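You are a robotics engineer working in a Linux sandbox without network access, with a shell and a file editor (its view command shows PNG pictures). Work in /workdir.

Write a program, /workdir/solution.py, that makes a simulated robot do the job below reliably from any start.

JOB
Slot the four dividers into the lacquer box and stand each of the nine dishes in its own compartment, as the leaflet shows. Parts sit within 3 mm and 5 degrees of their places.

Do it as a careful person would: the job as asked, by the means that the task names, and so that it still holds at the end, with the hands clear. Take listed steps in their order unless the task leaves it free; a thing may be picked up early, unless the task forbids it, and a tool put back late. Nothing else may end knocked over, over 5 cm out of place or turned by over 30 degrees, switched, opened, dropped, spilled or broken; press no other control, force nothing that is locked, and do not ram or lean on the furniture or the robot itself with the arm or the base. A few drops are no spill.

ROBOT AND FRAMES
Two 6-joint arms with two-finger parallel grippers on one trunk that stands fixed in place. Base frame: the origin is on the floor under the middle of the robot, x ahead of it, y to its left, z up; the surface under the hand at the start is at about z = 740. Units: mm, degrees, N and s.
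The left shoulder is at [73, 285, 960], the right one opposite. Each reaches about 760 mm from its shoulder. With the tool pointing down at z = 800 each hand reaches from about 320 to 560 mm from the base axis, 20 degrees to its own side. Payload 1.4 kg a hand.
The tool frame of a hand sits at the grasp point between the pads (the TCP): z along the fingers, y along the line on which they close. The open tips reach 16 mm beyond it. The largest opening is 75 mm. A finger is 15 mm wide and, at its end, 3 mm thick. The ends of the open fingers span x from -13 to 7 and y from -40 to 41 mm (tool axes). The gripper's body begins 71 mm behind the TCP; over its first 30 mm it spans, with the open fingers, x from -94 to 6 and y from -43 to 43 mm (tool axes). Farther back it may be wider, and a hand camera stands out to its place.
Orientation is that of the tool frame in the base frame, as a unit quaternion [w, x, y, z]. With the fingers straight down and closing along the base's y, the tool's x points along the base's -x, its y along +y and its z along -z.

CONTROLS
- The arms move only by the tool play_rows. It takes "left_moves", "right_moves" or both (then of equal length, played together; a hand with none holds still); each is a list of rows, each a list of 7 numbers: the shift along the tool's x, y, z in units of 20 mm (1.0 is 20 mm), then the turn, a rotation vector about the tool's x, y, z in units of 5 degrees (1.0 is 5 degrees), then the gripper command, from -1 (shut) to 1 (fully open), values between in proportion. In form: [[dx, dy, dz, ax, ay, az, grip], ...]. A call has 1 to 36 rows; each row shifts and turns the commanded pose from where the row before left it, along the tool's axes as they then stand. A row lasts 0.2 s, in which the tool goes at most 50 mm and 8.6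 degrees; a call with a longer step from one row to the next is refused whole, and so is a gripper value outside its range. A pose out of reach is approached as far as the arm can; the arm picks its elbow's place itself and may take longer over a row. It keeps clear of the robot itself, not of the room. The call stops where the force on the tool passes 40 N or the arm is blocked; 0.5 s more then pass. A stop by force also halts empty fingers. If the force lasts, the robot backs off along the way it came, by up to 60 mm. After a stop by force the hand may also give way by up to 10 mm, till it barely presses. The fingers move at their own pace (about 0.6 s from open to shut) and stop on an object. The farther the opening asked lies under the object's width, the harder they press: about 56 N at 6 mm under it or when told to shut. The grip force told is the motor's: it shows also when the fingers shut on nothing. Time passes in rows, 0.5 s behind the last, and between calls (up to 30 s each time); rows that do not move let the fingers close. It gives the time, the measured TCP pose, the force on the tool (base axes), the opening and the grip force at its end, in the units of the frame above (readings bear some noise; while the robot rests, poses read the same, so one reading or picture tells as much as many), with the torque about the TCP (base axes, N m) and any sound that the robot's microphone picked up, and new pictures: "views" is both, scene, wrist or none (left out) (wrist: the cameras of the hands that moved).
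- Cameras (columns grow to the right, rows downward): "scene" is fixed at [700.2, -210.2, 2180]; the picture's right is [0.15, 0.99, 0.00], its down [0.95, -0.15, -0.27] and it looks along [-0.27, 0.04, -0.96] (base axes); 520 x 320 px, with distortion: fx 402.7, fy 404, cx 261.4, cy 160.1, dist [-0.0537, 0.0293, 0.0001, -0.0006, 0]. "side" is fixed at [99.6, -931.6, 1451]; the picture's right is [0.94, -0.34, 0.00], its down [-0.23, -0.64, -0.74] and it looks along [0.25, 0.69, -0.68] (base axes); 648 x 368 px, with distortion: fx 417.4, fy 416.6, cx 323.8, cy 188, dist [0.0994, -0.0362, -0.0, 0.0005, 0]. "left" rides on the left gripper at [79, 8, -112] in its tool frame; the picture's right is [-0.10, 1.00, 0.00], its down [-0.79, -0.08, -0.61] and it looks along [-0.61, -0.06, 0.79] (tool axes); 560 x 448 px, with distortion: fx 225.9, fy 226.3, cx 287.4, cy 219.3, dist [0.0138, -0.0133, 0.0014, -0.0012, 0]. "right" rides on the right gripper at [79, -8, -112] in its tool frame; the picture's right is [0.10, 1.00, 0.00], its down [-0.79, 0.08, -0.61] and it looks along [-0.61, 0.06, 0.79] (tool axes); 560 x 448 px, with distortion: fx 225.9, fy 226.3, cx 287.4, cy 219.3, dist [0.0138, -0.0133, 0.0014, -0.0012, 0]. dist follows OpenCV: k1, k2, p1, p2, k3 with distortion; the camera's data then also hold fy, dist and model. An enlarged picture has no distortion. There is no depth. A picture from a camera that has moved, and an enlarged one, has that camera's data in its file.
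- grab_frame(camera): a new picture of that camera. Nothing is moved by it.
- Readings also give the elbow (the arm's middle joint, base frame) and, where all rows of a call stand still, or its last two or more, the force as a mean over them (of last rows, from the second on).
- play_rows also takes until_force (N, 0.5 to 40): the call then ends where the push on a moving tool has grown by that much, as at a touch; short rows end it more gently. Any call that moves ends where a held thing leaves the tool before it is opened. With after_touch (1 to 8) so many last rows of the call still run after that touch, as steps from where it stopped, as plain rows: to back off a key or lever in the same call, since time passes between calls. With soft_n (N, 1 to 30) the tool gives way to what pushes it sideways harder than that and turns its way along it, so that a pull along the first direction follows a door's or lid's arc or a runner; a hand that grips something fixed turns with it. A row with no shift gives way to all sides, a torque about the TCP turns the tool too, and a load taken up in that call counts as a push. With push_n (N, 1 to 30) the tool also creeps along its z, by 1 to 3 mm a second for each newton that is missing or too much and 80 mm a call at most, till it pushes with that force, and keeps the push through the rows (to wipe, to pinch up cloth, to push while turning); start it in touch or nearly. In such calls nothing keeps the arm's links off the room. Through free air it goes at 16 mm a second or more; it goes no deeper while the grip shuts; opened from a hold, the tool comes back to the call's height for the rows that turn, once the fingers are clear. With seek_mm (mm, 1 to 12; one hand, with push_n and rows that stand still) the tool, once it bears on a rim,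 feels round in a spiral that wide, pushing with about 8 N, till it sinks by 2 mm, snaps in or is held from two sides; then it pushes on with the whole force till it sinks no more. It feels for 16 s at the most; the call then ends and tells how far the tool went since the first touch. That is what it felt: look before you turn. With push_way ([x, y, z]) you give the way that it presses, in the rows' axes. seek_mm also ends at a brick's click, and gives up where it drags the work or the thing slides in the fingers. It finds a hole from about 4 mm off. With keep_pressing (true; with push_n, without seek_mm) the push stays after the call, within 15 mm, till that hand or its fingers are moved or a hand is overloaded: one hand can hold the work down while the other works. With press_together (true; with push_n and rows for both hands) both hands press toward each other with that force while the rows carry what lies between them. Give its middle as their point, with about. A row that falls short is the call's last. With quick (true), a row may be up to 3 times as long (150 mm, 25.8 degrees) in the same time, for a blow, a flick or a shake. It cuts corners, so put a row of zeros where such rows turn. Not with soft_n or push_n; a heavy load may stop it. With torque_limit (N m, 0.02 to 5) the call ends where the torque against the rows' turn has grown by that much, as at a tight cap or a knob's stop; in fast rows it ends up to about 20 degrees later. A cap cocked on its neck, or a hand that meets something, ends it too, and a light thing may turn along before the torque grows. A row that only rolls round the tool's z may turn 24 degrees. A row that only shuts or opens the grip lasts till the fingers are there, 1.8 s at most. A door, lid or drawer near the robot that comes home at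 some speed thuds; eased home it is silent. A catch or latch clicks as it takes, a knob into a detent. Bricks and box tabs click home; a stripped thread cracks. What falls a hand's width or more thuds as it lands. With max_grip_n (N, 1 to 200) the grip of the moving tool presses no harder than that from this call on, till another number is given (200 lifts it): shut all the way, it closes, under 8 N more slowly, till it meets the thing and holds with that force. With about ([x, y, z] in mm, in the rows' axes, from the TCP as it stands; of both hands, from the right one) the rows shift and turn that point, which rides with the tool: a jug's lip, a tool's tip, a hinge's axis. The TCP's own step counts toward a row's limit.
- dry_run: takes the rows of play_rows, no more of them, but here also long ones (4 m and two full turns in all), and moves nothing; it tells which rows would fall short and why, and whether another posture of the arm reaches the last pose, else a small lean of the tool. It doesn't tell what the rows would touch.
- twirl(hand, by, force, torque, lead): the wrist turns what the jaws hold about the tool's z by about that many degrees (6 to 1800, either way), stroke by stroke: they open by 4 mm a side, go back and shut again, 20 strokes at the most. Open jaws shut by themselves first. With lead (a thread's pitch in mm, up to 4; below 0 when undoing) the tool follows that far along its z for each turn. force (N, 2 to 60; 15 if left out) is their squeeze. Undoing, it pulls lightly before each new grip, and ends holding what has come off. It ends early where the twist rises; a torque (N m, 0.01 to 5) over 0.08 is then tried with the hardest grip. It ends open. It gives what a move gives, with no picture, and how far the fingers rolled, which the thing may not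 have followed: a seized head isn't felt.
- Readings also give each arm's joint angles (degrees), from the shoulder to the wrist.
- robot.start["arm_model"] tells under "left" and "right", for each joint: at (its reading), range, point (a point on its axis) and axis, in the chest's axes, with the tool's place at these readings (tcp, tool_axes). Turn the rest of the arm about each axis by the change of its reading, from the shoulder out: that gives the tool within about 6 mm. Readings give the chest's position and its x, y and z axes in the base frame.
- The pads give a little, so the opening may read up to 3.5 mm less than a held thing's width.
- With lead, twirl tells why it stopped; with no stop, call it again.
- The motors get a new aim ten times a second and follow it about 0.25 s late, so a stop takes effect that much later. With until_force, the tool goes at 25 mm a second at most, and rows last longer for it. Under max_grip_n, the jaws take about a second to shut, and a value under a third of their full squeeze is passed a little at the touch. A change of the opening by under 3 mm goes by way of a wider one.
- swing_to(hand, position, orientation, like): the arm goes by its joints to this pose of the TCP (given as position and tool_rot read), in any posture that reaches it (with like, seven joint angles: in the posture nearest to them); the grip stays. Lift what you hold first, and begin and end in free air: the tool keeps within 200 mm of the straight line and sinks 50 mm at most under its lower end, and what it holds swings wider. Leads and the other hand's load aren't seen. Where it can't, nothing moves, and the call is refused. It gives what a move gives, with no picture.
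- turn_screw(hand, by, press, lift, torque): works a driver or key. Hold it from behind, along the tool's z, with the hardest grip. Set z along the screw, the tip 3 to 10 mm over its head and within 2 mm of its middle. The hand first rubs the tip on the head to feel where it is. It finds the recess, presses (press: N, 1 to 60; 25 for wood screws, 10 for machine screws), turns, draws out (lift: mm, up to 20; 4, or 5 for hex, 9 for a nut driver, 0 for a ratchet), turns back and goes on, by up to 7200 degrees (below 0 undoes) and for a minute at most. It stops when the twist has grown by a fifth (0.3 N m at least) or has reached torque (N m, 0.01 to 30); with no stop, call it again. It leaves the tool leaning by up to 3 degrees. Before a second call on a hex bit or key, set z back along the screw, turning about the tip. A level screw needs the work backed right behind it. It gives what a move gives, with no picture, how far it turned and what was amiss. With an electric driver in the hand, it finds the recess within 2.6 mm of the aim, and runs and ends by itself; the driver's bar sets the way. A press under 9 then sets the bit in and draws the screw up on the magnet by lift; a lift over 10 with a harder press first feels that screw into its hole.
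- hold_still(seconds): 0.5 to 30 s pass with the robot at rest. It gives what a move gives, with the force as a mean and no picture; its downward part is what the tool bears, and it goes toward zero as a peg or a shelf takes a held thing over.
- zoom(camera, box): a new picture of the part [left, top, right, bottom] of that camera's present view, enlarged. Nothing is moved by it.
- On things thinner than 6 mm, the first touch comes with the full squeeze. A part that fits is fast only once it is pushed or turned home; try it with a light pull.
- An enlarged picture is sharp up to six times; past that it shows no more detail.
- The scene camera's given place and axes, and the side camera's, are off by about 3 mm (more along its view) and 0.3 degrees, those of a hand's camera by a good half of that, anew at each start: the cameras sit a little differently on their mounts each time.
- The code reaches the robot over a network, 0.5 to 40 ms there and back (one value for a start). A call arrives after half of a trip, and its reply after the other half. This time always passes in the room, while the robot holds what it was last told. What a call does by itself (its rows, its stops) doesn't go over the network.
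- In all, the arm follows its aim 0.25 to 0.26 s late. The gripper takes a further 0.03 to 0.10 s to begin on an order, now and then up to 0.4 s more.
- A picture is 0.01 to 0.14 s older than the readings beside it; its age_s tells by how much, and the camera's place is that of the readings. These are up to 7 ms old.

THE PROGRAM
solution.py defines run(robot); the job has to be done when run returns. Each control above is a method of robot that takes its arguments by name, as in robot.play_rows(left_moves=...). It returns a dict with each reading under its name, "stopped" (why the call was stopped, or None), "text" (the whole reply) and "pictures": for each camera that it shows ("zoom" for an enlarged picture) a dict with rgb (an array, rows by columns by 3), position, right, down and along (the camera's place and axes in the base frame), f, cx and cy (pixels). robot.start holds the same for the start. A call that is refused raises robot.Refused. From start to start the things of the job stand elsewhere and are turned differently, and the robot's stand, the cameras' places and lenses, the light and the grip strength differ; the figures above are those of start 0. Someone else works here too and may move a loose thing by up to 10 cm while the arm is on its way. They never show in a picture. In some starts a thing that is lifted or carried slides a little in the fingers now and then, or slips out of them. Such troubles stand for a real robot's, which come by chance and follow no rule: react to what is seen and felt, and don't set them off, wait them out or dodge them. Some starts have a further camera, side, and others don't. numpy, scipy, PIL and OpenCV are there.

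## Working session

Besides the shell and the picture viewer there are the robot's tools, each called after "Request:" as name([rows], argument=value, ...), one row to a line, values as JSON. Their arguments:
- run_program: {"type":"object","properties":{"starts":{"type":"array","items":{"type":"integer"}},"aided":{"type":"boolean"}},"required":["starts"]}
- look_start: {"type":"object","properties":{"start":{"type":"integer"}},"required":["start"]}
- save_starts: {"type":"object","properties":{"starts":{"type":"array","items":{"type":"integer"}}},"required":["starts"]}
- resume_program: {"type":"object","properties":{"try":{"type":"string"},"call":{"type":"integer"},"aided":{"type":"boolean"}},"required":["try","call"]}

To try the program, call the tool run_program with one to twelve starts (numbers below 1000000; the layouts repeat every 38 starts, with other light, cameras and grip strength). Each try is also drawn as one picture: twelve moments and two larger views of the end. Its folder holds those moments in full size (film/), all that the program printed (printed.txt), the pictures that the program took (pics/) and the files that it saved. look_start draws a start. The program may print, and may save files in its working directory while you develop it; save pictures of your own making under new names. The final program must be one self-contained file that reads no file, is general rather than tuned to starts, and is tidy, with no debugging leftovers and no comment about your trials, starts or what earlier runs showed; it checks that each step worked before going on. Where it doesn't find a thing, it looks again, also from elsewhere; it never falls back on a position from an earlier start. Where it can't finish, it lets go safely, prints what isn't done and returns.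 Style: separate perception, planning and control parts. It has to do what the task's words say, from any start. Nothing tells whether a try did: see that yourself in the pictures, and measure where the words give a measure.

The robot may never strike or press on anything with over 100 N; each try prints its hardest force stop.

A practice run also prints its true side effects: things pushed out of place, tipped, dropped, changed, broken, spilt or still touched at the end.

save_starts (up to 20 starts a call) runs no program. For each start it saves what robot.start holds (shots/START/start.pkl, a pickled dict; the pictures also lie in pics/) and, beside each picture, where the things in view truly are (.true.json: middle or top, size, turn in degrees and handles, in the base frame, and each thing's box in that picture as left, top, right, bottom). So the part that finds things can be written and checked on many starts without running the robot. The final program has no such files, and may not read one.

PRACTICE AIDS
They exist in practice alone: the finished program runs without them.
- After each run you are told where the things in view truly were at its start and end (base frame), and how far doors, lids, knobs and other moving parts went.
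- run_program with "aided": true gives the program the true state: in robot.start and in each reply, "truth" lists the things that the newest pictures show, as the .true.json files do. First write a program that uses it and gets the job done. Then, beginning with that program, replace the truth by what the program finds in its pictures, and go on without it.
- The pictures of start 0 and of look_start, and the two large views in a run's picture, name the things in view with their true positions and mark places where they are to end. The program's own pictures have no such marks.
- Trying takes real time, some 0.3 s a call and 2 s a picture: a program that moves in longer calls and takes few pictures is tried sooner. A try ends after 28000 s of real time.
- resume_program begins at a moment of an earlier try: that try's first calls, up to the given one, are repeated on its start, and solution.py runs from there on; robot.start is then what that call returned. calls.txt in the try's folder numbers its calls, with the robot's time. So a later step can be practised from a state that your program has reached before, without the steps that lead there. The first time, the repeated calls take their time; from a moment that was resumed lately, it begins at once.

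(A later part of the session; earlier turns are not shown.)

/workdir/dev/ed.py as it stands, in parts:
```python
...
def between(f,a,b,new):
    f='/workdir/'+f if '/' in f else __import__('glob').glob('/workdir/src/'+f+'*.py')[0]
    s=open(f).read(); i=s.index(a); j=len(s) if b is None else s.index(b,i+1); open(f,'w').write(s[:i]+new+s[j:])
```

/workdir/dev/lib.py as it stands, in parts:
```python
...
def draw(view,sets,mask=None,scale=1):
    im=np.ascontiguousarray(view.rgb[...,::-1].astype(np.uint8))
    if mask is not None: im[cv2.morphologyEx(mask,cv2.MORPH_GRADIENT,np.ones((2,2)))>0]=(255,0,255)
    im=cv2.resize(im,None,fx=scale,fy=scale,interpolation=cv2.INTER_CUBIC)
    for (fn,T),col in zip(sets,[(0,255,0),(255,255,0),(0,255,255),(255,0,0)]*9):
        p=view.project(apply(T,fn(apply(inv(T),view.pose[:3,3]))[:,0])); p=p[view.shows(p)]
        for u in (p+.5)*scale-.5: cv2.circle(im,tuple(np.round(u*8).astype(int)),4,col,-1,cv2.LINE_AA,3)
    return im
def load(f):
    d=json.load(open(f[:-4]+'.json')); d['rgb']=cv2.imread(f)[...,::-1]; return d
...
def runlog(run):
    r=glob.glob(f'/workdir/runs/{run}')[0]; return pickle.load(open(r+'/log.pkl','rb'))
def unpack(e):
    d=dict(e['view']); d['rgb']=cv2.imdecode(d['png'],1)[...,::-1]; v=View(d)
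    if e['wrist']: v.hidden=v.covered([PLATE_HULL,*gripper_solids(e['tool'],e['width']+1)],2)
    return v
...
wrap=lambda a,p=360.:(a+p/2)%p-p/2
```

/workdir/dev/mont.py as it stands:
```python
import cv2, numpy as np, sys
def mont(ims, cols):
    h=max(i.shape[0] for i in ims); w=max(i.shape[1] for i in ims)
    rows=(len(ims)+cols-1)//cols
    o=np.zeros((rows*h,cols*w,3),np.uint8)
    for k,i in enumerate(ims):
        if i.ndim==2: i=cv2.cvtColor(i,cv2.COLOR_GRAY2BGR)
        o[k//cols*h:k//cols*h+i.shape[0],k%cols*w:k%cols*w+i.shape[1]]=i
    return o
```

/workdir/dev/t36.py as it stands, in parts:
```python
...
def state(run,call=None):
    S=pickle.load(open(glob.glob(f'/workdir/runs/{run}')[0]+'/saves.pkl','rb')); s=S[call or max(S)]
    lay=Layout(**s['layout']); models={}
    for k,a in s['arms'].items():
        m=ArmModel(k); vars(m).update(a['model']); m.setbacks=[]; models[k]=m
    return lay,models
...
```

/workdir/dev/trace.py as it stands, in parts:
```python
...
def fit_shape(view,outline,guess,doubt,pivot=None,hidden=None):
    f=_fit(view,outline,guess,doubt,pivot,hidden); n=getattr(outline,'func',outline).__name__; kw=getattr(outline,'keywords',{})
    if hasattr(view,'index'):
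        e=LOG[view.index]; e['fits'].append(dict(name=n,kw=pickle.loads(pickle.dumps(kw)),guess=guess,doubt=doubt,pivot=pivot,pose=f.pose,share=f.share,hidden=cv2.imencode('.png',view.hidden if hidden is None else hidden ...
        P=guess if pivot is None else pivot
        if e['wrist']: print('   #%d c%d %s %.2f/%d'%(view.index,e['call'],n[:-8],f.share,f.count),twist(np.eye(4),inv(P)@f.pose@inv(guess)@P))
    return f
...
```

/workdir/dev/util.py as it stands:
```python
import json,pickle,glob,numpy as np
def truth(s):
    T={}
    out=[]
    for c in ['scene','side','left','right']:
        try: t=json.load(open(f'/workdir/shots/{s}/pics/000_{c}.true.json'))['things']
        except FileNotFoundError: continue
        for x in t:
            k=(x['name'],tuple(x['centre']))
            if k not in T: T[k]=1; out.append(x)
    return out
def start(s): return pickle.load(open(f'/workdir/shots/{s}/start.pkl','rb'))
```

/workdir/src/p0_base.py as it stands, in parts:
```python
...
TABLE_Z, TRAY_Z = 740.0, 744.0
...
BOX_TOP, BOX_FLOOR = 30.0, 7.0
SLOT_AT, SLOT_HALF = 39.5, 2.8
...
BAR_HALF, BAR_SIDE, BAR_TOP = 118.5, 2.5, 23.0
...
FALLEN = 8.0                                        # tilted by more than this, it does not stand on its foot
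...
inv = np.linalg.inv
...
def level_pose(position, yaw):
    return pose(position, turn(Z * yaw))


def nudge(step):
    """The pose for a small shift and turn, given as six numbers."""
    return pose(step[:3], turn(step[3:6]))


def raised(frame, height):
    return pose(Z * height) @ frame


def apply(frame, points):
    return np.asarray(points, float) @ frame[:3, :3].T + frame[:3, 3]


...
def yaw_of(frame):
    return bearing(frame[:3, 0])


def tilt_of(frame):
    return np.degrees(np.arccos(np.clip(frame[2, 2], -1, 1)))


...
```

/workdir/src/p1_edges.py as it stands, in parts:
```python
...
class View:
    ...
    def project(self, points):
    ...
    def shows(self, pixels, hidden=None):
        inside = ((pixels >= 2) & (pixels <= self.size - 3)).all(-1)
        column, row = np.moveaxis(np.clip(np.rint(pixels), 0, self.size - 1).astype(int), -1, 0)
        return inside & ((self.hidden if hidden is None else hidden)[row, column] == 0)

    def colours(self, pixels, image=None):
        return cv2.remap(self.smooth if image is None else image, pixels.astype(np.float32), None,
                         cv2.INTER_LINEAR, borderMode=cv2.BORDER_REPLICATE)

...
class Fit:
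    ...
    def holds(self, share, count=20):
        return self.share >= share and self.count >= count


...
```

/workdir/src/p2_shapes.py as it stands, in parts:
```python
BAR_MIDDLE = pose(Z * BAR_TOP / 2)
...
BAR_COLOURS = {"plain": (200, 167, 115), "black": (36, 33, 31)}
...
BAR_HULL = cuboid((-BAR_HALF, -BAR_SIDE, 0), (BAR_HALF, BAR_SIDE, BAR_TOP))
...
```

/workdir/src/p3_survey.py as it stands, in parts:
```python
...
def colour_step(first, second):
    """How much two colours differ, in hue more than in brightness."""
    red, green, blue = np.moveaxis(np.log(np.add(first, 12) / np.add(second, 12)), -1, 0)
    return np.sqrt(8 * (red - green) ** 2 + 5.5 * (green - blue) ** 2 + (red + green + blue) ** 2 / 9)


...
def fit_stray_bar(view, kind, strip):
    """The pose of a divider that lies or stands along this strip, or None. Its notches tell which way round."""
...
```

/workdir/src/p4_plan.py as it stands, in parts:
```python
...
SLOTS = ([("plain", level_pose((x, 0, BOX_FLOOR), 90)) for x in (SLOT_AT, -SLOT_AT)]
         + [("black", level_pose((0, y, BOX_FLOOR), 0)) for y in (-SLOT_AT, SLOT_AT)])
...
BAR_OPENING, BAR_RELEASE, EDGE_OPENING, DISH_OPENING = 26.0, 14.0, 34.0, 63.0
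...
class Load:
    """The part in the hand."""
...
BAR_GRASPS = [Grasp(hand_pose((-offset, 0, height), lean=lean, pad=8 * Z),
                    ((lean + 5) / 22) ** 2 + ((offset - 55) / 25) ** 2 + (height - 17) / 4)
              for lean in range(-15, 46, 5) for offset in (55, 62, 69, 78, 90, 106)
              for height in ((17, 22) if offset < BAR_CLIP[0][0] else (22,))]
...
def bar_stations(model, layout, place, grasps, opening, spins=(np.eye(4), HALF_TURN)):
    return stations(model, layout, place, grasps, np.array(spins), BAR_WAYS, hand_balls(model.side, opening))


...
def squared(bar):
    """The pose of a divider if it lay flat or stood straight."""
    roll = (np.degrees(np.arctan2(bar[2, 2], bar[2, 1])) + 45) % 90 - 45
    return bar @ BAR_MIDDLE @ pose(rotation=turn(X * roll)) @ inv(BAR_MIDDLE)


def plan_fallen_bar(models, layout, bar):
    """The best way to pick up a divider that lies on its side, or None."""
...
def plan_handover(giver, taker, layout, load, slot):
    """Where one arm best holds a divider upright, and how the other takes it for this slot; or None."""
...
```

```bash
cd /workdir; cat > dev/sum2.sh <<'EOF'
grep -v '^   ' /workdir/runs/$1/printed.txt | grep -v '^ PLAN [sN]' | grep -v '^Setback\|^CAL\|^SURVEY\|^EXAMINE_STRIPS\|^INSPECT\|^ *$' | sed 's/np.float64//; s/array//; s/the hand.s camera does not show/NOSHOW/; s/ divider//; s/firm.*via None//' | cut -c1-${2:-110} | tr -s ' ' | tr '\n' '|' | cut -c1-${3:-2600}; echo
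EOF
for s in 3 17 22 39 42; do echo == $s; bash dev/sum2.sh 053_start$s; done
```

```text
== 3
FETCH_BAR plain c64|DELIVER_BAR plain c75|DROPBAR plain 11 19 c77|TROUBLE c77 dropped on purpose [457. 109. 844.] 0.0|SEARCH_BAR plain c97| FALLEN #26 plain [441. 138. 755.5] 0 None| FALLEN #27 plain [441. 138. 755.5] 0 None| FALLEN #28 plain [ 426. -138. 755.5] 2 (([ 426.08, -125.57, 765.88]), (2.9), 27)|FETCH_BAR plain c117|DELIVER_BAR plain c128|TROUBLE c129 the right arm was stopped: stopped in row 12 (right hand): the held thing left the tool; the comm|FETCH_BAR plain c149|DELIVER_BAR plain c181| INSERTED True|SEARCH_BAR plain c201| FALLEN #49 plain [513. 222. 755.5] 2 (([514.37, 220.06, 755.31]), (2.3), 92)|FETCH_FALLEN_BAR plain c214| PLAN fallen None|TROUBLE c214 the fallen plain is not within reach [504. 143. 846.] 74.5|SEARCH_BAR plain c227| FALLEN #52 plain [513. 222. 755.5] 2 (([513.84, 222.67, 752.36]), (1.2), 81)|FETCH_FALLEN_BAR plain c239| PLAN fallen spin 0 left lean 10 cost 0.5 |HAND_OVER plain c245| PLAN handover (([471.55, 65.74, 844.54]), 'spin 0 right lean 15 cost 1.7 ')|DELIVER_BAR plain c263| INSERTED True|FETCH_BAR black c281|DELIVER_BAR black c296|DROPBAR black 15 25 c298|TROUBLE c298 dropped on purpose [406. 14. 844.] 0.0|SEARCH_BAR black c318| FALLEN #72 black [633. 276. 755.5] -90 None| FALLEN #73 black [633. 276. 755.5] -90 None| FALLEN #74 black [468. 255. 755.5] 0 None| FALLEN #75 black [468. 255. 755.5] 0 (([466.91, 259.37, 750.12]), (0.4), 1)|FETCH_BAR black c338|DELIVER_BAR black c349| INSERTED True|SEARCH_BAR black c369| FALLEN #87 black [525. 81. 755.5] 24 None| FALLEN #88 black [525. 81. 755.5] 24 None| FALLEN #89 black [633. 276. 755.5] -90 None| FALLEN #90 black [633. 276. 755.5] -90 None| FALLEN #93 black [ 405. -114. 755.5] 14 (([ 442.5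 , -104.32, 773.35]), (17.6), 94)|FETCH_FALLEN_BAR black c397| PLAN fallen None|TROUBLE c397 the fallen black is not within reach [376. -39. 847.] 74.8|SEARCH_BAR black c411| FALLEN #96 black [525. 81. 755.5] 24 None| FALLEN #97 black [525. 81. 755.5] 24 None| FALLEN #98 black [633. 276. 755.5] -90 None| FALLEN #99 black [633. 276. 755.5] -90 None| FALLEN #102 black [ 405. -114. 755.5] 14 (([ 440.3 , -107.58, 770.73]), (17.6), 83)|FETCH_FALLEN_BAR black c439| PLAN fallen spin 0 right lean 0 cost 1.6 |TROUBLE c447 the fingers missed the black [ 441. -112. 777.] 33.8|SEARCH_BAR black c461| FALLEN #106 black [525. 84. 755.5] 22 None| FALLEN #107 black [525. 84. 755.5] 22 (([546.67, 99.43, 756.16]), (19.7), 111)|FETCH_FALLEN_BAR black c476| PLAN fallen spin 0 left lean 30 cost 2.7 |TROUBLE c478 NOSHOW the black where it was [539. 98. 827.] 34.5|SEARCH_BAR black c491| FALLEN #111 black 

== 17
FETCH_BAR plain c64|DELIVER_BAR plain c77|DROPBAR plain 7 20 c79|TROUBLE c79 dropped on purpose [469. 218. 844.] 0.0|SEARCH_BAR plain c98| FALLEN #27 plain [522. 243. 755.5] -30 (([524.33, 242.47, 753.46]), (-29.5), 98)|FETCH_FALLEN_BAR plain c111| PLAN fallen spin 0 left lean 10 cost 0.4 |HAND_OVER plain c119| PLAN handover (([ 355.81, -170.68, 844.54]), 'spin 0 right lean 20 cost 2.8 ')|DELIVER_BAR plain c140| INSERTED True|FETCH_BAR plain c170|DELIVER_BAR plain c186| INSERTED True|FETCH_BAR black c204|DELIVER_BAR black c216|DROPBAR black 10 19 c218|TROUBLE c218 dropped on purpose [425. 80. 841.] 0.0|SEARCH_BAR black c238| FALLEN #61 black [519. 426. 755.5] -8 (([514.6 , 426.35, 754.86]), (-7.8), 2)|FETCH_BAR black c251|DELIVER_BAR black c262|TROUBLE c276 NOSHOW the box where it was [387. 8. 774.] 4.1|DELIVER_BAR black c289| INSERTED False|TROUBLE c318 NOSHOW the box where it was [387.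 8. 774.] 4.1|DELIVER_BAR black c331|TROUBLE c359 NOSHOW the box where it was [388. 9. 774.] 4.1|DELIVER_BAR black c372|PUT_ASIDE|TROUBLE c377 the black does not go into its slot [440. 411. 826.] 14.0|SEARCH_BAR black c396| FALLEN #97 black [516. 402. 755.5] -8 (([513.37, 402.32, 754.27]), (-8.3), 1)|FETCH_BAR black c409|DELIVER_BAR black c425| INSERTED True|Not in place: black|

== 22
FETCH_BAR plain c63|DELIVER_BAR plain c77| INSERTED False|TROUBLE c103 NOSHOW the plain in the fingers [560. 73. 825.] 4.1|DELIVER_BAR plain c116|TROUBLE c120 NOSHOW the plain in the fingers [562. 72. 826.] 4.1|DELIVER_BAR plain c133|TROUBLE c137 NOSHOW the plain in the fingers [561. 71. 827.] 4.1|DELIVER_BAR plain c150|PUT_ASIDE|TROUBLE c159 the plain does not go into its slot [482. 186. 823.] 14.2|FETCH_BAR plain c178|DELIVER_BAR plain c190| INSERTED True|FETCH_BAR plain c210|DELIVER_BAR plain c223|DROPBAR plain 8 26 c225|TROUBLE c225 dropped on purpose [493. 148. 848.] 0.0|FETCH_BAR plain c244|TROUBLE c248 NOSHOW the plain where it was [484. 203. 823.] 26.2|SEARCH_BAR plain c261| FALLEN #61 plain [ 528. -132. 755.5] 0 (([ 532.76, -136.19, 750.91]), (1.0), 80)|FETCH_FALLEN_BAR plain c275| PLAN fallen None|TROUBLE c275 the fallen plain is not within reach [518. -52. 844.] 74.9|SEARCH_BAR plain c289| FALLEN #64 plain [ 528. -132. 755.5] 0 (([ 532.15, -124.65, 758.59]), (0.4), 39)|FETCH_BAR plain c302|TROUBLE c309 NOSHOW the plain where it was [490. 204. 819.] 25.7|SEARCH_BAR plain c322| FALLEN #69 plain [ 528. -132. 755.5] 0 (([ 530.11, -123.77, 759.14]), (0.5), 38)|FETCH_BAR plain c336|TROUBLE c343 NOSHOW the plain where it was [484. 201. 825.] 25.9|SEARCH_BAR plain c356| FALLEN #74 plain [ 528. -132. 755.5] 0 (([ 520.6 , -122.05, 769.45]), (-0.6), 64)|FETCH_FALLEN_BAR plain c370| PLAN fallen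 spin 0 right lean 20 cost 2.5 |TROUBLE c376 the fingers missed the plain [ 517. -121. 771.] 33.8|SEARCH_BAR plain c390| FALLEN #78 plain [ 540. -135. 755.5] 0 (([ 518.06, -123.99, 769.42]), (-0.4), 54)|FETCH_FALLEN_BAR plain c403| PLAN fallen spin 0 right lean 10 cost 1.7 |TROUBLE c410 the fingers missed the plain [ 513. -124. 775.] 33.8|SEARCH_BAR plain c424| FALLEN #82 plain [522. 126. 755.5] 0 (([521.99, 120.39, 760.67]), (0.0), 34)|FETCH_BAR plain c437|PUT_ASIDE|Not in place: plain, black divider, black divider|

== 39
FETCH_BAR plain c64|DELIVER_BAR plain c75|DROPBAR plain 8 24 c77|TROUBLE c77 dropped on purpose [378. 109. 844.] 0.8|SEARCH_BAR plain c97| FALLEN #26 plain [ 366. -189. 755.5] 0 (([ 369.51, -187.26, 761.92]), (-0.9), 69)|FETCH_FALLEN_BAR plain c112| PLAN fallen None|TROUBLE c112 the fallen plain is not within reach [ 355. -108. 844.] 75.0|SEARCH_BAR plain c126| FALLEN #29 plain [ 366. -189. 755.5] 0 (([ 370.27, -179.97, 760.32]), (-1.3), 24)|FETCH_BAR plain c139|DELIVER_BAR plain c153| INSERTED True|FETCH_BAR plain c172|TROUBLE c178 NOSHOW the plain where it was [367. -99. 838.] 75.0|SEARCH_BAR plain c192| FALLEN #43 plain [ 366. -189. 755.5] 0 (([ 369.16, -184.5 , 769.89]), (-1.0), 70)|FETCH_FALLEN_BAR plain c205| PLAN fallen spin 0 right lean 0 cost 2.0 |TROUBLE c211 the fingers missed the plain [ 369. -181. 768.] 33.9|SEARCH_BAR plain c225| FALLEN #47 plain [ 597. -183. 755.5] -90 None| FALLEN #48 plain [ 597. -183. 755.5] -90 None| FALLEN #49 plain [231. 237. 755.5] -90 None| FALLEN #50 plain [231. 237. 755.5] -90 None| FALLEN #51 plain [ 363. -192. 755.5] 0 (([ 386.94, -196.08, 747.96]), (-1.7), 63)|FETCH_FALLEN_BAR plain c253| PLAN fallen None|TROUBLE c253 the fallen plain is not within reach [ 352. -113. 844.] 74.6|SEARCH_BAR plain c267| FALLEN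 #54 plain [ 597. -183. 755.5] -90 None| FALLEN #55 plain [ 597. -183. 755.5] -90 (([ 591.5 , -155.31, 783.05]), (-88.9), 29)|FETCH_BAR plain c282|TROUBLE c282 no plain is within reach [ 511. -154. 837.] 74.6|SEARCH_BAR plain c296| FALLEN #58 plain [ 597. -183. 755.5] -90 None| FALLEN #59 plain [ 597. -183. 755.5] -90 None| FALLEN #60 plain [231. 237. 755.5] -90 (([241.72, 268.03, 771.77]), (-91.2), 101)|FETCH_FALLEN_BAR plain c317| PLAN fallen spin 0 left lean -10 cost 2.5 |TROUBLE c319 NOSHOW the plain where it was [242. 265. 844.] 33.9|SEARCH_BAR plain c332| FALLEN #64 plain [ 597. -183. 755.5] -90 None| FALLEN #65 plain [ 597. -183. 755.5] -90 None| FALLEN #66 plain [231. 237. 755.5] -90 None| FALLEN #67 plain [231. 237. 755.5] -90 None| FALLEN #68 plain [ 363. -192. 755.5] 0 (([ 373.56, -183.08, 760.86]), (-0.1), 30)|FETCH_BAR plain c361|TROUBLE c363 NOSHOW the plain where it was [ 361. -103. 838.] 74.6|SEARCH_BAR plain c377| FALLEN #72 plain [ 597. -183. 755.5] -90 None| FALLEN #73 plain [ 597. -183. 755.5] -90 None| FALLEN #74 plain [231. 237. 755.5] -90 None| FALLEN #75 plain [231. 237. 755.5] -90 None| FALLEN #76 plain [ 363. -192. 755.5] 0 (([ 369.01, -184.64, 767.22]), (-1.6), 55)|FETCH_FALLEN_BAR plain c405| PLAN fallen spin 0 right lean 10 cost 1.8 |TROUBLE c409 the right arm was stopped: stoppe

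== 42
FETCH_BAR plain c64|DELIVER_BAR plain c75| INSERTED True|FETCH_BAR plain c96|DELIVER_BAR plain c109|DROPBAR plain 14 23 c111|TROUBLE c111 dropped on purpose [275. 50. 847.] 0.0|SEARCH_BAR plain c132| FALLEN #37 plain [333. 42. 755.5] -58 (([334.07, 41.08, 772.74]), (-58.9), 88)|FETCH_FALLEN_BAR plain c147| PLAN fallen spin 0 right lean 10 cost 2.0 |HAND_OVER plain c157| PLAN handover (([471.55, -65.74, 844.54]), 'spin 0 left lean 15 cost 2.0 ')|DELIVER_BAR plain c173| INSERTED True|FETCH_BAR black c189|DELIVER_BAR black c200| INSERTED True|FETCH_BAR black c216|DELIVER_BAR black c227|DROPBAR black 2 13 c229|TROUBLE c229 dropped on purpose [285. 151. 838.] 0.0|SEARCH_BAR black c249| FALLEN #65 black [345. 186. 755.5] 0 (([340.58, 189.92, 746.56]), (-0.2), 85)|FETCH_FALLEN_BAR black c263| PLAN fallen spin 0 left lean 0 cost 0.7 |HAND_OVER black c269| PLAN handover None|TROUBLE c269 the right hand cannot take the black over [341. 191. 813.] 22.0|HAND_OVER black c282| PLAN handover None|TROUBLE c282 the right hand cannot take the black over [156. 446. 971.] 22.0|HAND_OVER black c294| PLAN handover None|TROUBLE c294 the right hand cannot take the black over [156. 444. 974.] 22.0|HAND_OVER black c305| PLAN handover None|TROUBLE c305 the right hand cannot take the black over [156. 443. 979.] 22.0|HAND_OVER black c316| PLAN handover None|TROUBLE c316 the right hand cannot take the black over [156. 443. 983.] 22.0|HAND_OVER black c328| PLAN handover None|TROUBLE c328 the right hand cannot take the black over [156. 445. 970.] 22.0|PUT_ASIDE|TROUBLE c341 there is no place within reach for the black [156. 443. 980.] 22.0|PUT_ASIDE|TROUBLE c342 there is no place within reach for the black [155. 443. 984.] 22.0|PUT_ASIDE|TROUBLE c343 there is no place within reach for the black [155.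 443. 989.] 22.0|Not in place: black|
```

```bash
cd /workdir/dev; cat > t118.py <<'EOF'
from lib import *
import re
cases=[]
for r in sorted(glob.glob('/workdir/runs/05[23]_*')):
    run=r.split('/')[-1]; L=runlog(run); seen=set()
    for line in open(r+'/printed.txt'):
        m=re.match(r' FALLEN #(\d+) (\w+) \[(.*?)\] (-?\d+) (\S+)',line)
        if not m: continue
        i=int(m[1]); strip=level_pose(np.array(m[3].split(),float),int(m[4])); e=L[i]
        key=(m[2],*np.round(strip[:2,3]/12),*np.round(e['tool'][:2,3]/20),m[5]=='None')
        if key in seen: continue
        seen.add(key)
        T=[t for t in e['truth'] if t['name']==m[2]+' divider']
        T=[t for t in T if abs(apply(inv(strip),t['centre'])[1])<25 and abs(apply(inv(strip),t['centre'])[0])<60 and abs(wrap(t['yaw']-yaw_of(strip),180))<8]
        cases.append(dict(run=run,i=i,kind=m[2],strip=strip,e={k:e[k] for k in('view','wrist','tool','width')},true=T[0] if T else None,found=m[5]!='None'))
pickle.dump(cases,open('cache/strays.pkl','wb')); print(len(cases),sum(c['true'] is not None for c in cases),sum(c['true'] is None and c['found'] for c in cases))
print([c['true'] for c in cases if c['true']][0])
EOF
python3 t118.py; cat > t119.py <<'EOF'
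from lib import *
from multiprocessing import Pool
cases=[c for c in pickle.load(open('cache/strays.pkl','rb')) if c['true'] or c['found']]
def f(c):
    view,kind,strip=unpack(c['e']),c['kind'],c['strip']
    middles = [raised(strip, height) @ nudge((along, 0, 0, roll, 0, 0))
               for roll, heights in ((-90, (-8, 4, 17)), (90, (-8, 4, 17)), (0, (0, 13, 26)))
               for height in heights for along in range(-28, 29, 14)]
    return [(x.pose,x.share,x.count) for x in [fit_shape(view, partial(bar_outline, kind=kind), middle @ inv(BAR_MIDDLE), (6, 4, 6, 10, 2, 2), middle) for middle in middles]]
cv2.setNumThreads(1)
with Pool(2) as p: R=p.map(f,cases)
for c,r in zip(cases,R): c['fits']=r
pickle.dump(cases,open('cache/strays2.pkl','wb'))
EOF
time python3 t119.py
```

```text
72 29 13
{'name': 'plain divider', 'centre': [434.0, 148.0, 769.0], 'size': [237.0, 5.0, 23.0], 'yaw': -57.0, 'tilt': 90, 'foot_top_z': [767.0, 772.0]}
real	0m38.265s
user	1m7.684s
sys	0m0.259s
```

```bash
cd /workdir/dev; cat > t120.py <<'EOF'
from lib import *
cases=pickle.load(open('cache/strays2.pkl','rb')); ims=[]
for c in sorted(cases,key=lambda c:(c['true'] is None,c['kind'])):
    view,kind=unpack(c['e']),c['kind']
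    def notch(bar):
        height = BAR_TOP - 3 if kind == "plain" else 3
        places = [[(slot + aside, 0, height) for slot in (-SLOT_AT, SLOT_AT)] for aside in (0, -10, 10)]
        notches, *flanks = view.colours(view.project(apply(bar, places)))
        return colour_step(notches, flanks).min(0)
    def ends(bar):
        places=[[(s*(BAR_HALF+d),0,BAR_TOP/2) for s in(-1,1)] for d in(-6,7)]
        px=view.project(apply(bar,places)); a,b=view.colours(px); return np.where(view.shows(px).all(0),colour_step(a,b),-1)
    F=[f for f in c['fits'] if apply(f[0], BAR_HULL)[:, 2].min() > TABLE_Z - 4] or c['fits']
    P,sh,n=max(F,key=lambda f:f[1]+0.3*min(notch(f[0]).mean(),1))
    px=view.project(apply(P,np.linspace((-110,0,BAR_TOP/2),(110,0,BAR_TOP/2),30)))[None]; col=view.colours(px)[0][view.shows(px)[0]]
    T=c['true']
    print(c['run'][:3]+c['run'][9:],c['i'],kind[0],'T' if T else 'F','%.2f/%d'%(sh,n),'n',notch(P),'e',ends(P),'c %.2f'%np.median(colour_step(col,BAR_COLOURS[kind])),'tilt',round(tilt_of(P)),T and (T.get('tilt',0),((P@BAR_MIDDLE)[:3,3]-T['centre']).round()))
    if not T or sh<0.8: im=draw(view,[(partial(bar_outline,kind=kind),P)])[:330]; cv2.putText(im,'%s %d %s'%(c['run'],c['i'],bool(T)),(3,15),0,.6,(255,255,255),2); ims.append(cv2.resize(im,None,fx=.7,fy=.7))
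cv2.imwrite('a.png',mont(ims[:16],4))
EOF
python3 t120.py
```

```text
05215 55 b T 0.94/233 n [0.46 0.15] e [0.82 0.42] c 0.76 tilt 1 (0, array([-6., -2., -2.]))
05215 56 b T 0.97/188 n [1.27 0.53] e [1.67 0.34] c 0.80 tilt 7 (0, array([-6.,  3., -0.]))
05215 60 b T 0.94/229 n [0.51 0.14] e [0.88 0.48] c 0.77 tilt 1 (0, array([-5., -3., -1.]))
05215 61 b T 0.89/219 n [1.19 0.57] e [1.62 0.88] c 0.71 tilt 2 (0, array([-6., -2., -4.]))
05215 74 b T 0.95/239 n [0.4  0.16] e [0.82 0.42] c 0.78 tilt 1 (0, array([-4., -2., -1.]))
05215 75 b T 0.99/137 n [1.12 0.22] e [ 1.5 -1. ] c 0.72 tilt 4 (0, array([-6.,  4.,  4.]))
05215 85 b T 0.97/201 n [1.76 0.03] e [-1.    0.68] c 0.47 tilt 81 (90, array([-3., -4., -2.]))
0523 80 b T 0.94/220 n [0.36 0.41] e [0.87 0.52] c 0.68 tilt 1 (0, array([ 3., -5., -1.]))
0523 81 b T 1.00/224 n [0.64 0.24] e [1.21 0.88] c 0.75 tilt 1 (0, array([ 2., -3., -4.]))
05317 61 b T 0.95/226 n [0.27 0.45] e [0.95 0.53] c 0.68 tilt 2 (0, array([-3.,  8., -0.]))
05317 97 b T 0.99/218 n [0.3 0.3] e [0.92 0.49] c 0.70 tilt 1 (0, array([-4.,  8., -1.]))
0533 74 b T 0.96/206 n [0.33 0.06] e [0.88 0.6 ] c 0.73 tilt 0 (0, array([ 1., -3., -2.]))
0533 75 b T 0.95/233 n [0.69 0.23] e [1.17 0.79] c 0.74 tilt 1 (0, array([ 1., -2., -5.]))
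0533 87 b T 0.78/218 n [0.18 0.24] e [3.56 0.82] c 0.56 tilt 75 (92, array([ 4., -1.,  1.]))
0533 88 b T 0.66/216 n [2.68 0.13] e [-1.    0.05] c 1.12 tilt 97 (92, array([18.,  4., -1.]))
0533 106 b T 0.55/181 n [0.84 0.66] e [ 1.53 -1.  ] c 1.38 tilt 7 (92, array([24., 12.,  8.]))
0533 107 b T 0.71/170 n [2.08 0.08] e [-1.    0.06] c 0.86 tilt 108 (92, array([ 22.,  13., -12.]))
0533 112 b T 0.65/171 n [3.05 0.06] e [-1.    0.09] c 0.93 tilt 109 (92, array([ 21.,  11., -11.]))
0533 132 b T 0.64/251 n [1.39 0.03] e [-1. -1.] c 0.97 tilt 84 (92, array([15., -4.,  1.]))
0533 214 b T 0.80/218 n [0.14 0.1 ] e [3.51 0.83] c 0.57 tilt 100 (92, array([ 2.,  6., 10.]))
0533 215 b T 0.83/135 n [2.65 0.16] e [ 2.87 -1.  ] c 0.56 tilt 10 (92, array([-0.,  4., 13.]))
05342 65 b T 1.00/204 n [1.38 0.1 ] e [1.27 1.16] c 0.58 tilt 85 (90, array([-12.,   3.,   1.]))
0520 26 p T 0.95/264 n [1.43 0.44] e [ 1.93 -1.  ] c 0.17 tilt 112 (90, array([11.,  2., -2.]))
0522 40 p T 0.98/185 n [1.69 0.07] e [ 1.94 -1.  ] c 0.79 tilt 100 (103, array([-3.,  0., -4.]))
0523 45 p T 0.99/159 n [1.59 0.13] e [ 1.65 -1.  ] c 0.30 tilt 92 (91, array([ 2., -5.,  0.]))
0530 26 p T 0.95/263 n [1.6  0.47] e [ 1.72 -1.  ] c 0.10 tilt 113 (90, array([13.,  1., -3.]))
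05317 27 p T 0.98/202 n [1.71 0.12] e [1.75 0.2 ] c 0.51 tilt 98 (96, array([-3.,  5.,  0.]))
0533 49 p T 0.94/298 n [0.54 0.66] e [1.77 0.23] c 0.35 tilt 92 (80, array([ 4., -8.,  2.]))
05342 37 p T 0.94/169 n [1.41 0.12] e [ 1.47 -1.  ] c 0.22 tilt 88 (90, array([-13.,   3.,   1.]))
0533 93 b F 0.84/126 n [2.86 1.28] e [ 1.87 -1.  ] c 3.93 tilt 94 None
0533 127 b F 0.83/178 n [3.05 0.59] e [-1.    0.62] c 4.36 tilt 105 None
0533 148 b F 0.96/149 n [0.31 1.76] e [-1.    1.73] c 4.15 tilt 10 None
0533 168 b F 0.97/145 n [0.16 1.57] e [-1.    1.52] c 4.14 tilt 11 None
05322 61 p F 0.97/270 n [1.25 0.68] e [-1.    0.48] c 1.07 tilt 77 None
05322 64 p F 0.93/266 n [0.15 1.03] e [-1.    0.06] c 1.61 tilt 39 None
05322 78 p F 0.97/247 n [1.33 0.81] e [-1.   0.1] c 1.30 tilt 41 None
05322 82 p F 0.82/175 n [0.14 1.47] e [-1.    0.27] c 2.41 tilt 13 None
0533 28 p F 0.96/282 n [1.23 0.49] e [0.96 0.26] c 1.62 tilt 27 None
05339 26 p F 0.83/271 n [1.24 0.37] e [0.07 0.19] c 0.98 tilt 69 None
05339 51 p F 0.82/295 n [0.31 0.94] e [0.3  0.15] c 1.30 tilt 63 None
05339 55 p F 0.99/168 n [0.06 0.55] e [-1. -1.] c 0.62 tilt 29 None
05339 60 p F 0.85/208 n [0.06 0.58] e [-1.    0.16] c 0.32 tilt 101 None
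```

View /workdir/dev/a.png

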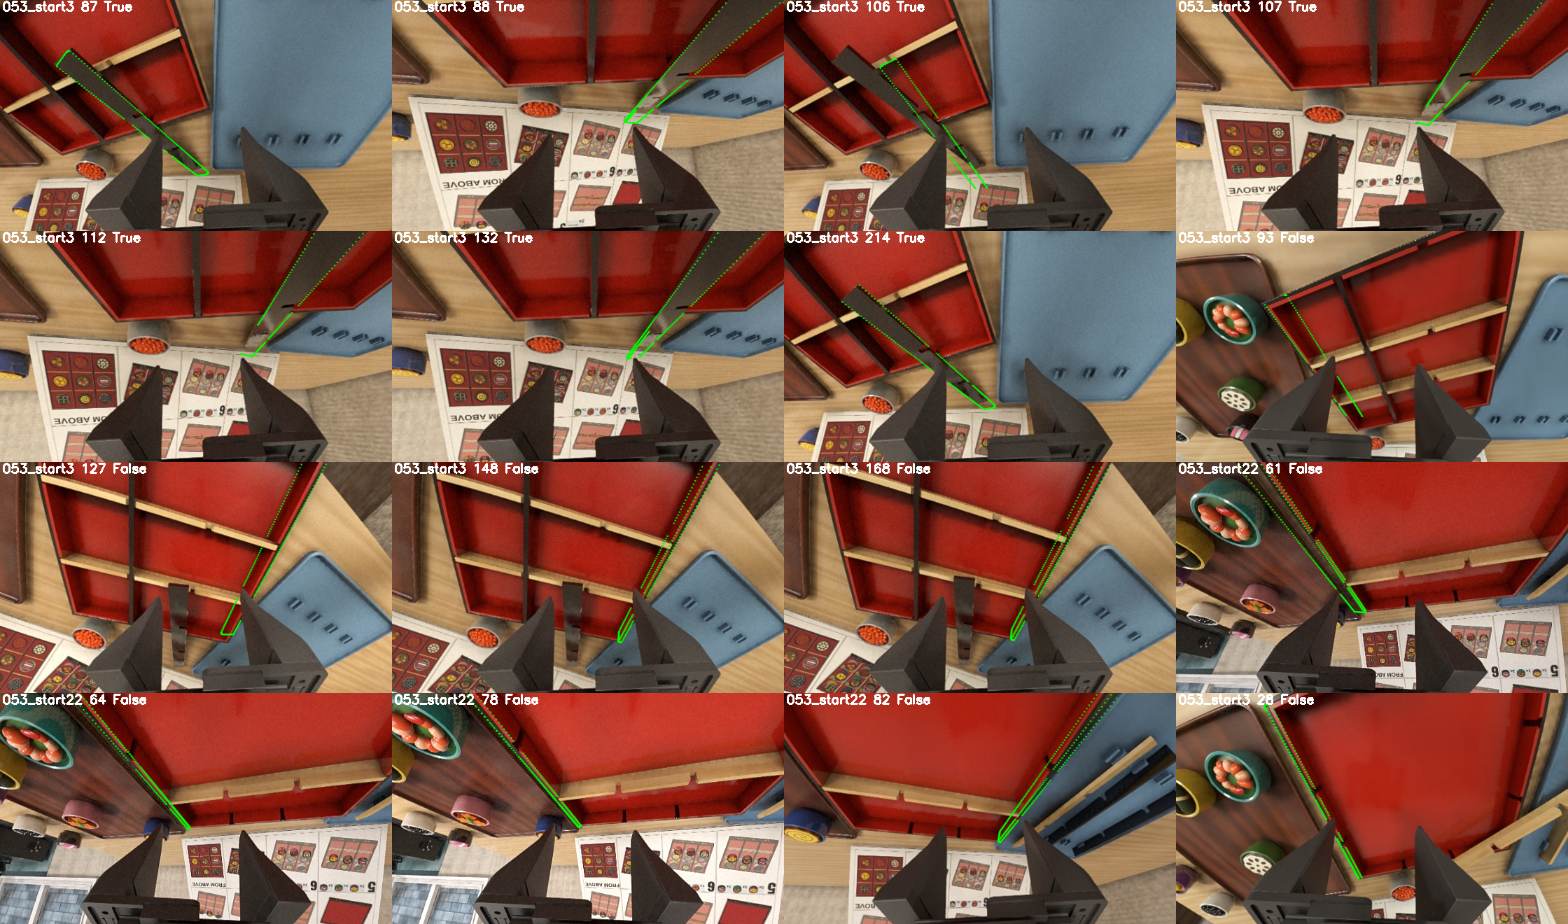

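```bash
cd /workdir/dev; cat > /tmp/e.py <<'EOF'
from ed import *
between('p3','def fit_stray_bar','def find_free_spots','''def fit_stray_bar(view, kind, strip):
    """The pose of a divider that lies or stands along this strip, or None. Its notches tell which way round."""
    def contrast(bar, along, height, others):
        """The step in colour from a place so far from the middle to those others, in the half where it shows best."""
        pixels = view.project(apply(bar, [[(side * x, 0, height) for side in (-1, 1)] for x in (along, *others)]))
        own, *beside = view.colours(pixels)
        return (colour_step(own, beside).min(0) * view.shows(pixels).all(0)).max()

    def notch(bar):
        return min(contrast(bar, SLOT_AT, BAR_TOP - 3 if kind == "plain" else 3, (SLOT_AT - 10, SLOT_AT + 10)), 1.5)

    def likely(fit):
        body = view.colours(view.project(apply(fit.pose @ BAR_MIDDLE, [np.outer(np.arange(-110, 111, 10), X)])))
        return (fit.holds(0.7, 80) and np.median(colour_step(body, BAR_COLOURS[kind])) < 0.95
                and contrast(fit.pose, BAR_HALF - 6, BAR_TOP / 2, [BAR_HALF + 7]) > 0.6
                and apply(fit.pose, BAR_HULL)[:, 2].min() > TABLE_Z - 4)

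    lies = [(roll, height, (6, 4, 6, 10, 2, 2)) for roll in (-90, 90) for height in (-8, 4, 17)]
    lies += [(0, height, (6, 4, 2, 1, 0.4, 2)) for height in (0, TABLE_Z + BOX_TOP - TRAY_Z)]
    outline, fits = partial(bar_outline, kind=kind), []
    for (roll, height, doubt), along in itertools.product(lies, range(-28, 29, 14)):
        middle = strip @ nudge((along, 0, height, roll, 0, 0))
        fits.append(fit_shape(view, outline, middle @ inv(BAR_MIDDLE), doubt, middle))
    fit = max(filter(likely, fits), key=lambda fit: fit.share + 0.15 * notch(fit.pose), default=None)
    return fit.pose if fit and (tilt_of(fit.pose) < 5 or tilt_of(fit.pose) > 55 and notch(fit.pose) > 0.5) else None


''')
EOF
PYTHONPATH=. python3 /tmp/e.py; grep -n -A3 '^def nudge' ../src/p0_base.py; grep -n -B1 -A8 '^class Fit' ../src/p1_edges.py; cat > t121.py <<'EOF'
from lib import *
from multiprocessing import Pool
cases=sorted(pickle.load(open('cache/strays.pkl','rb')),key=lambda c:(c['true'] is None,c['kind']))
def f(c): return fit_stray_bar(unpack(c['e']),c['kind'],c['strip'])
cv2.setNumThreads(1)
with Pool(2) as p: R=p.map(f,cases)
for c,P in zip(cases,R):
    T=c['true']
    if T or P is not None: print(c['run'][:3],c['run'][9:],c['i'],c['kind'][0],T and T.get('tilt',0),None if P is None else (round(tilt_of(P)),T and ((P@BAR_MIDDLE)[:3,3]-T['centre']).round().tolist()),end=' | ')
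EOF
python3 t121.py; echo; cat > t122.py <<'EOF'
from t36 import *
lay,models=state('053_start42',216); L=runlog('053_start42'); bar=squared(L[65]['fits'][-1]['pose']); lay.racked=[]
mv=plan_fallen_bar(models,lay,bar); load=Load('black',inv(mv.grasp.tool),mv.grasp); A,B=models['left'],models['right']
print(mv.side,[np.isfinite(bar_stations(m,lay,lay.box@SLOTS[3][1],BAR_GRASPS,BAR_RELEASE)[0]).sum() for m in (A,B)])
rest=level_pose((365,185,744),0)
r=plan_handover(A,B,lay,load,inv(lay.box)@rest); print(r and r[1].cost)
EOF
python3 t122.py
```

```text
85:def nudge(step):
86-    """The pose for a small shift and turn, given as six numbers."""
87-    return pose(step[:3], turn(step[3:6]))
88-
80-@dataclass
81:class Fit:
82-    pose: np.ndarray
83-    share: float        # of the edge samples in view, the part that lies on an edge of the picture
84-    count: int          # edge samples in view
85-
86-    def holds(self, share, count=20):
87-        return self.share >= share and self.count >= count
88-
89-
052 15 55 b 0 (0, [-6.0, -2.0, -2.0]) | 052 15 56 b 0 (1, [-7.0, -1.0, -4.0]) | 052 15 60 b 0 (0, [-5.0, -2.0, -2.0]) | 052 15 61 b 0 (1, [-6.0, -2.0, -4.0]) | 052 15 74 b 0 (0, [-5.0, -2.0, -2.0]) | 052 15 75 b 0 (1, [-7.0, 1.0, 1.0]) | 052 15 85 b 90 (81, [-3.0, -4.0, -2.0]) | 052 3 80 b 0 (0, [3.0, -5.0, -2.0]) | 052 3 81 b 0 (1, [2.0, -3.0, -4.0]) | 053 17 61 b 0 (1, [-4.0, 9.0, -1.0]) | 053 17 97 b 0 (1, [-4.0, 8.0, -1.0]) | 053 3 74 b 0 (0, [1.0, -3.0, -2.0]) | 053 3 75 b 0 (1, [1.0, -1.0, -4.0]) | 053 3 87 b 92 None | 053 3 88 b 92 (79, [-18.0, -2.0, -3.0]) | 053 3 106 b 92 None | 053 3 107 b 92 None | 053 3 112 b 92 None | 053 3 132 b 92 None | 053 3 214 b 92 None | 053 3 215 b 92 (106, [1.0, -3.0, 2.0]) | 053 42 65 b 90 (86, [-13.0, 3.0, 0.0]) | 052 0 26 p 90 (112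, [11.0, 2.0, -3.0]) | 052 2 40 p 103 (100, [-3.0, 0.0, -4.0]) | 052 3 45 p 91 (92, [2.0, -5.0, 0.0]) | 053 0 26 p 90 (113, [13.0, 1.0, -3.0]) | 053 17 27 p 96 (99, [-3.0, 5.0, 1.0]) | 053 3 49 p 80 (92, [4.0, -8.0, 2.0]) | 053 42 37 p 90 (88, [-13.0, 3.0, 1.0]) | 053 3 28 p None (72, None) | 
left [np.int64(8), np.int64(8)]
7.262352102296269
```

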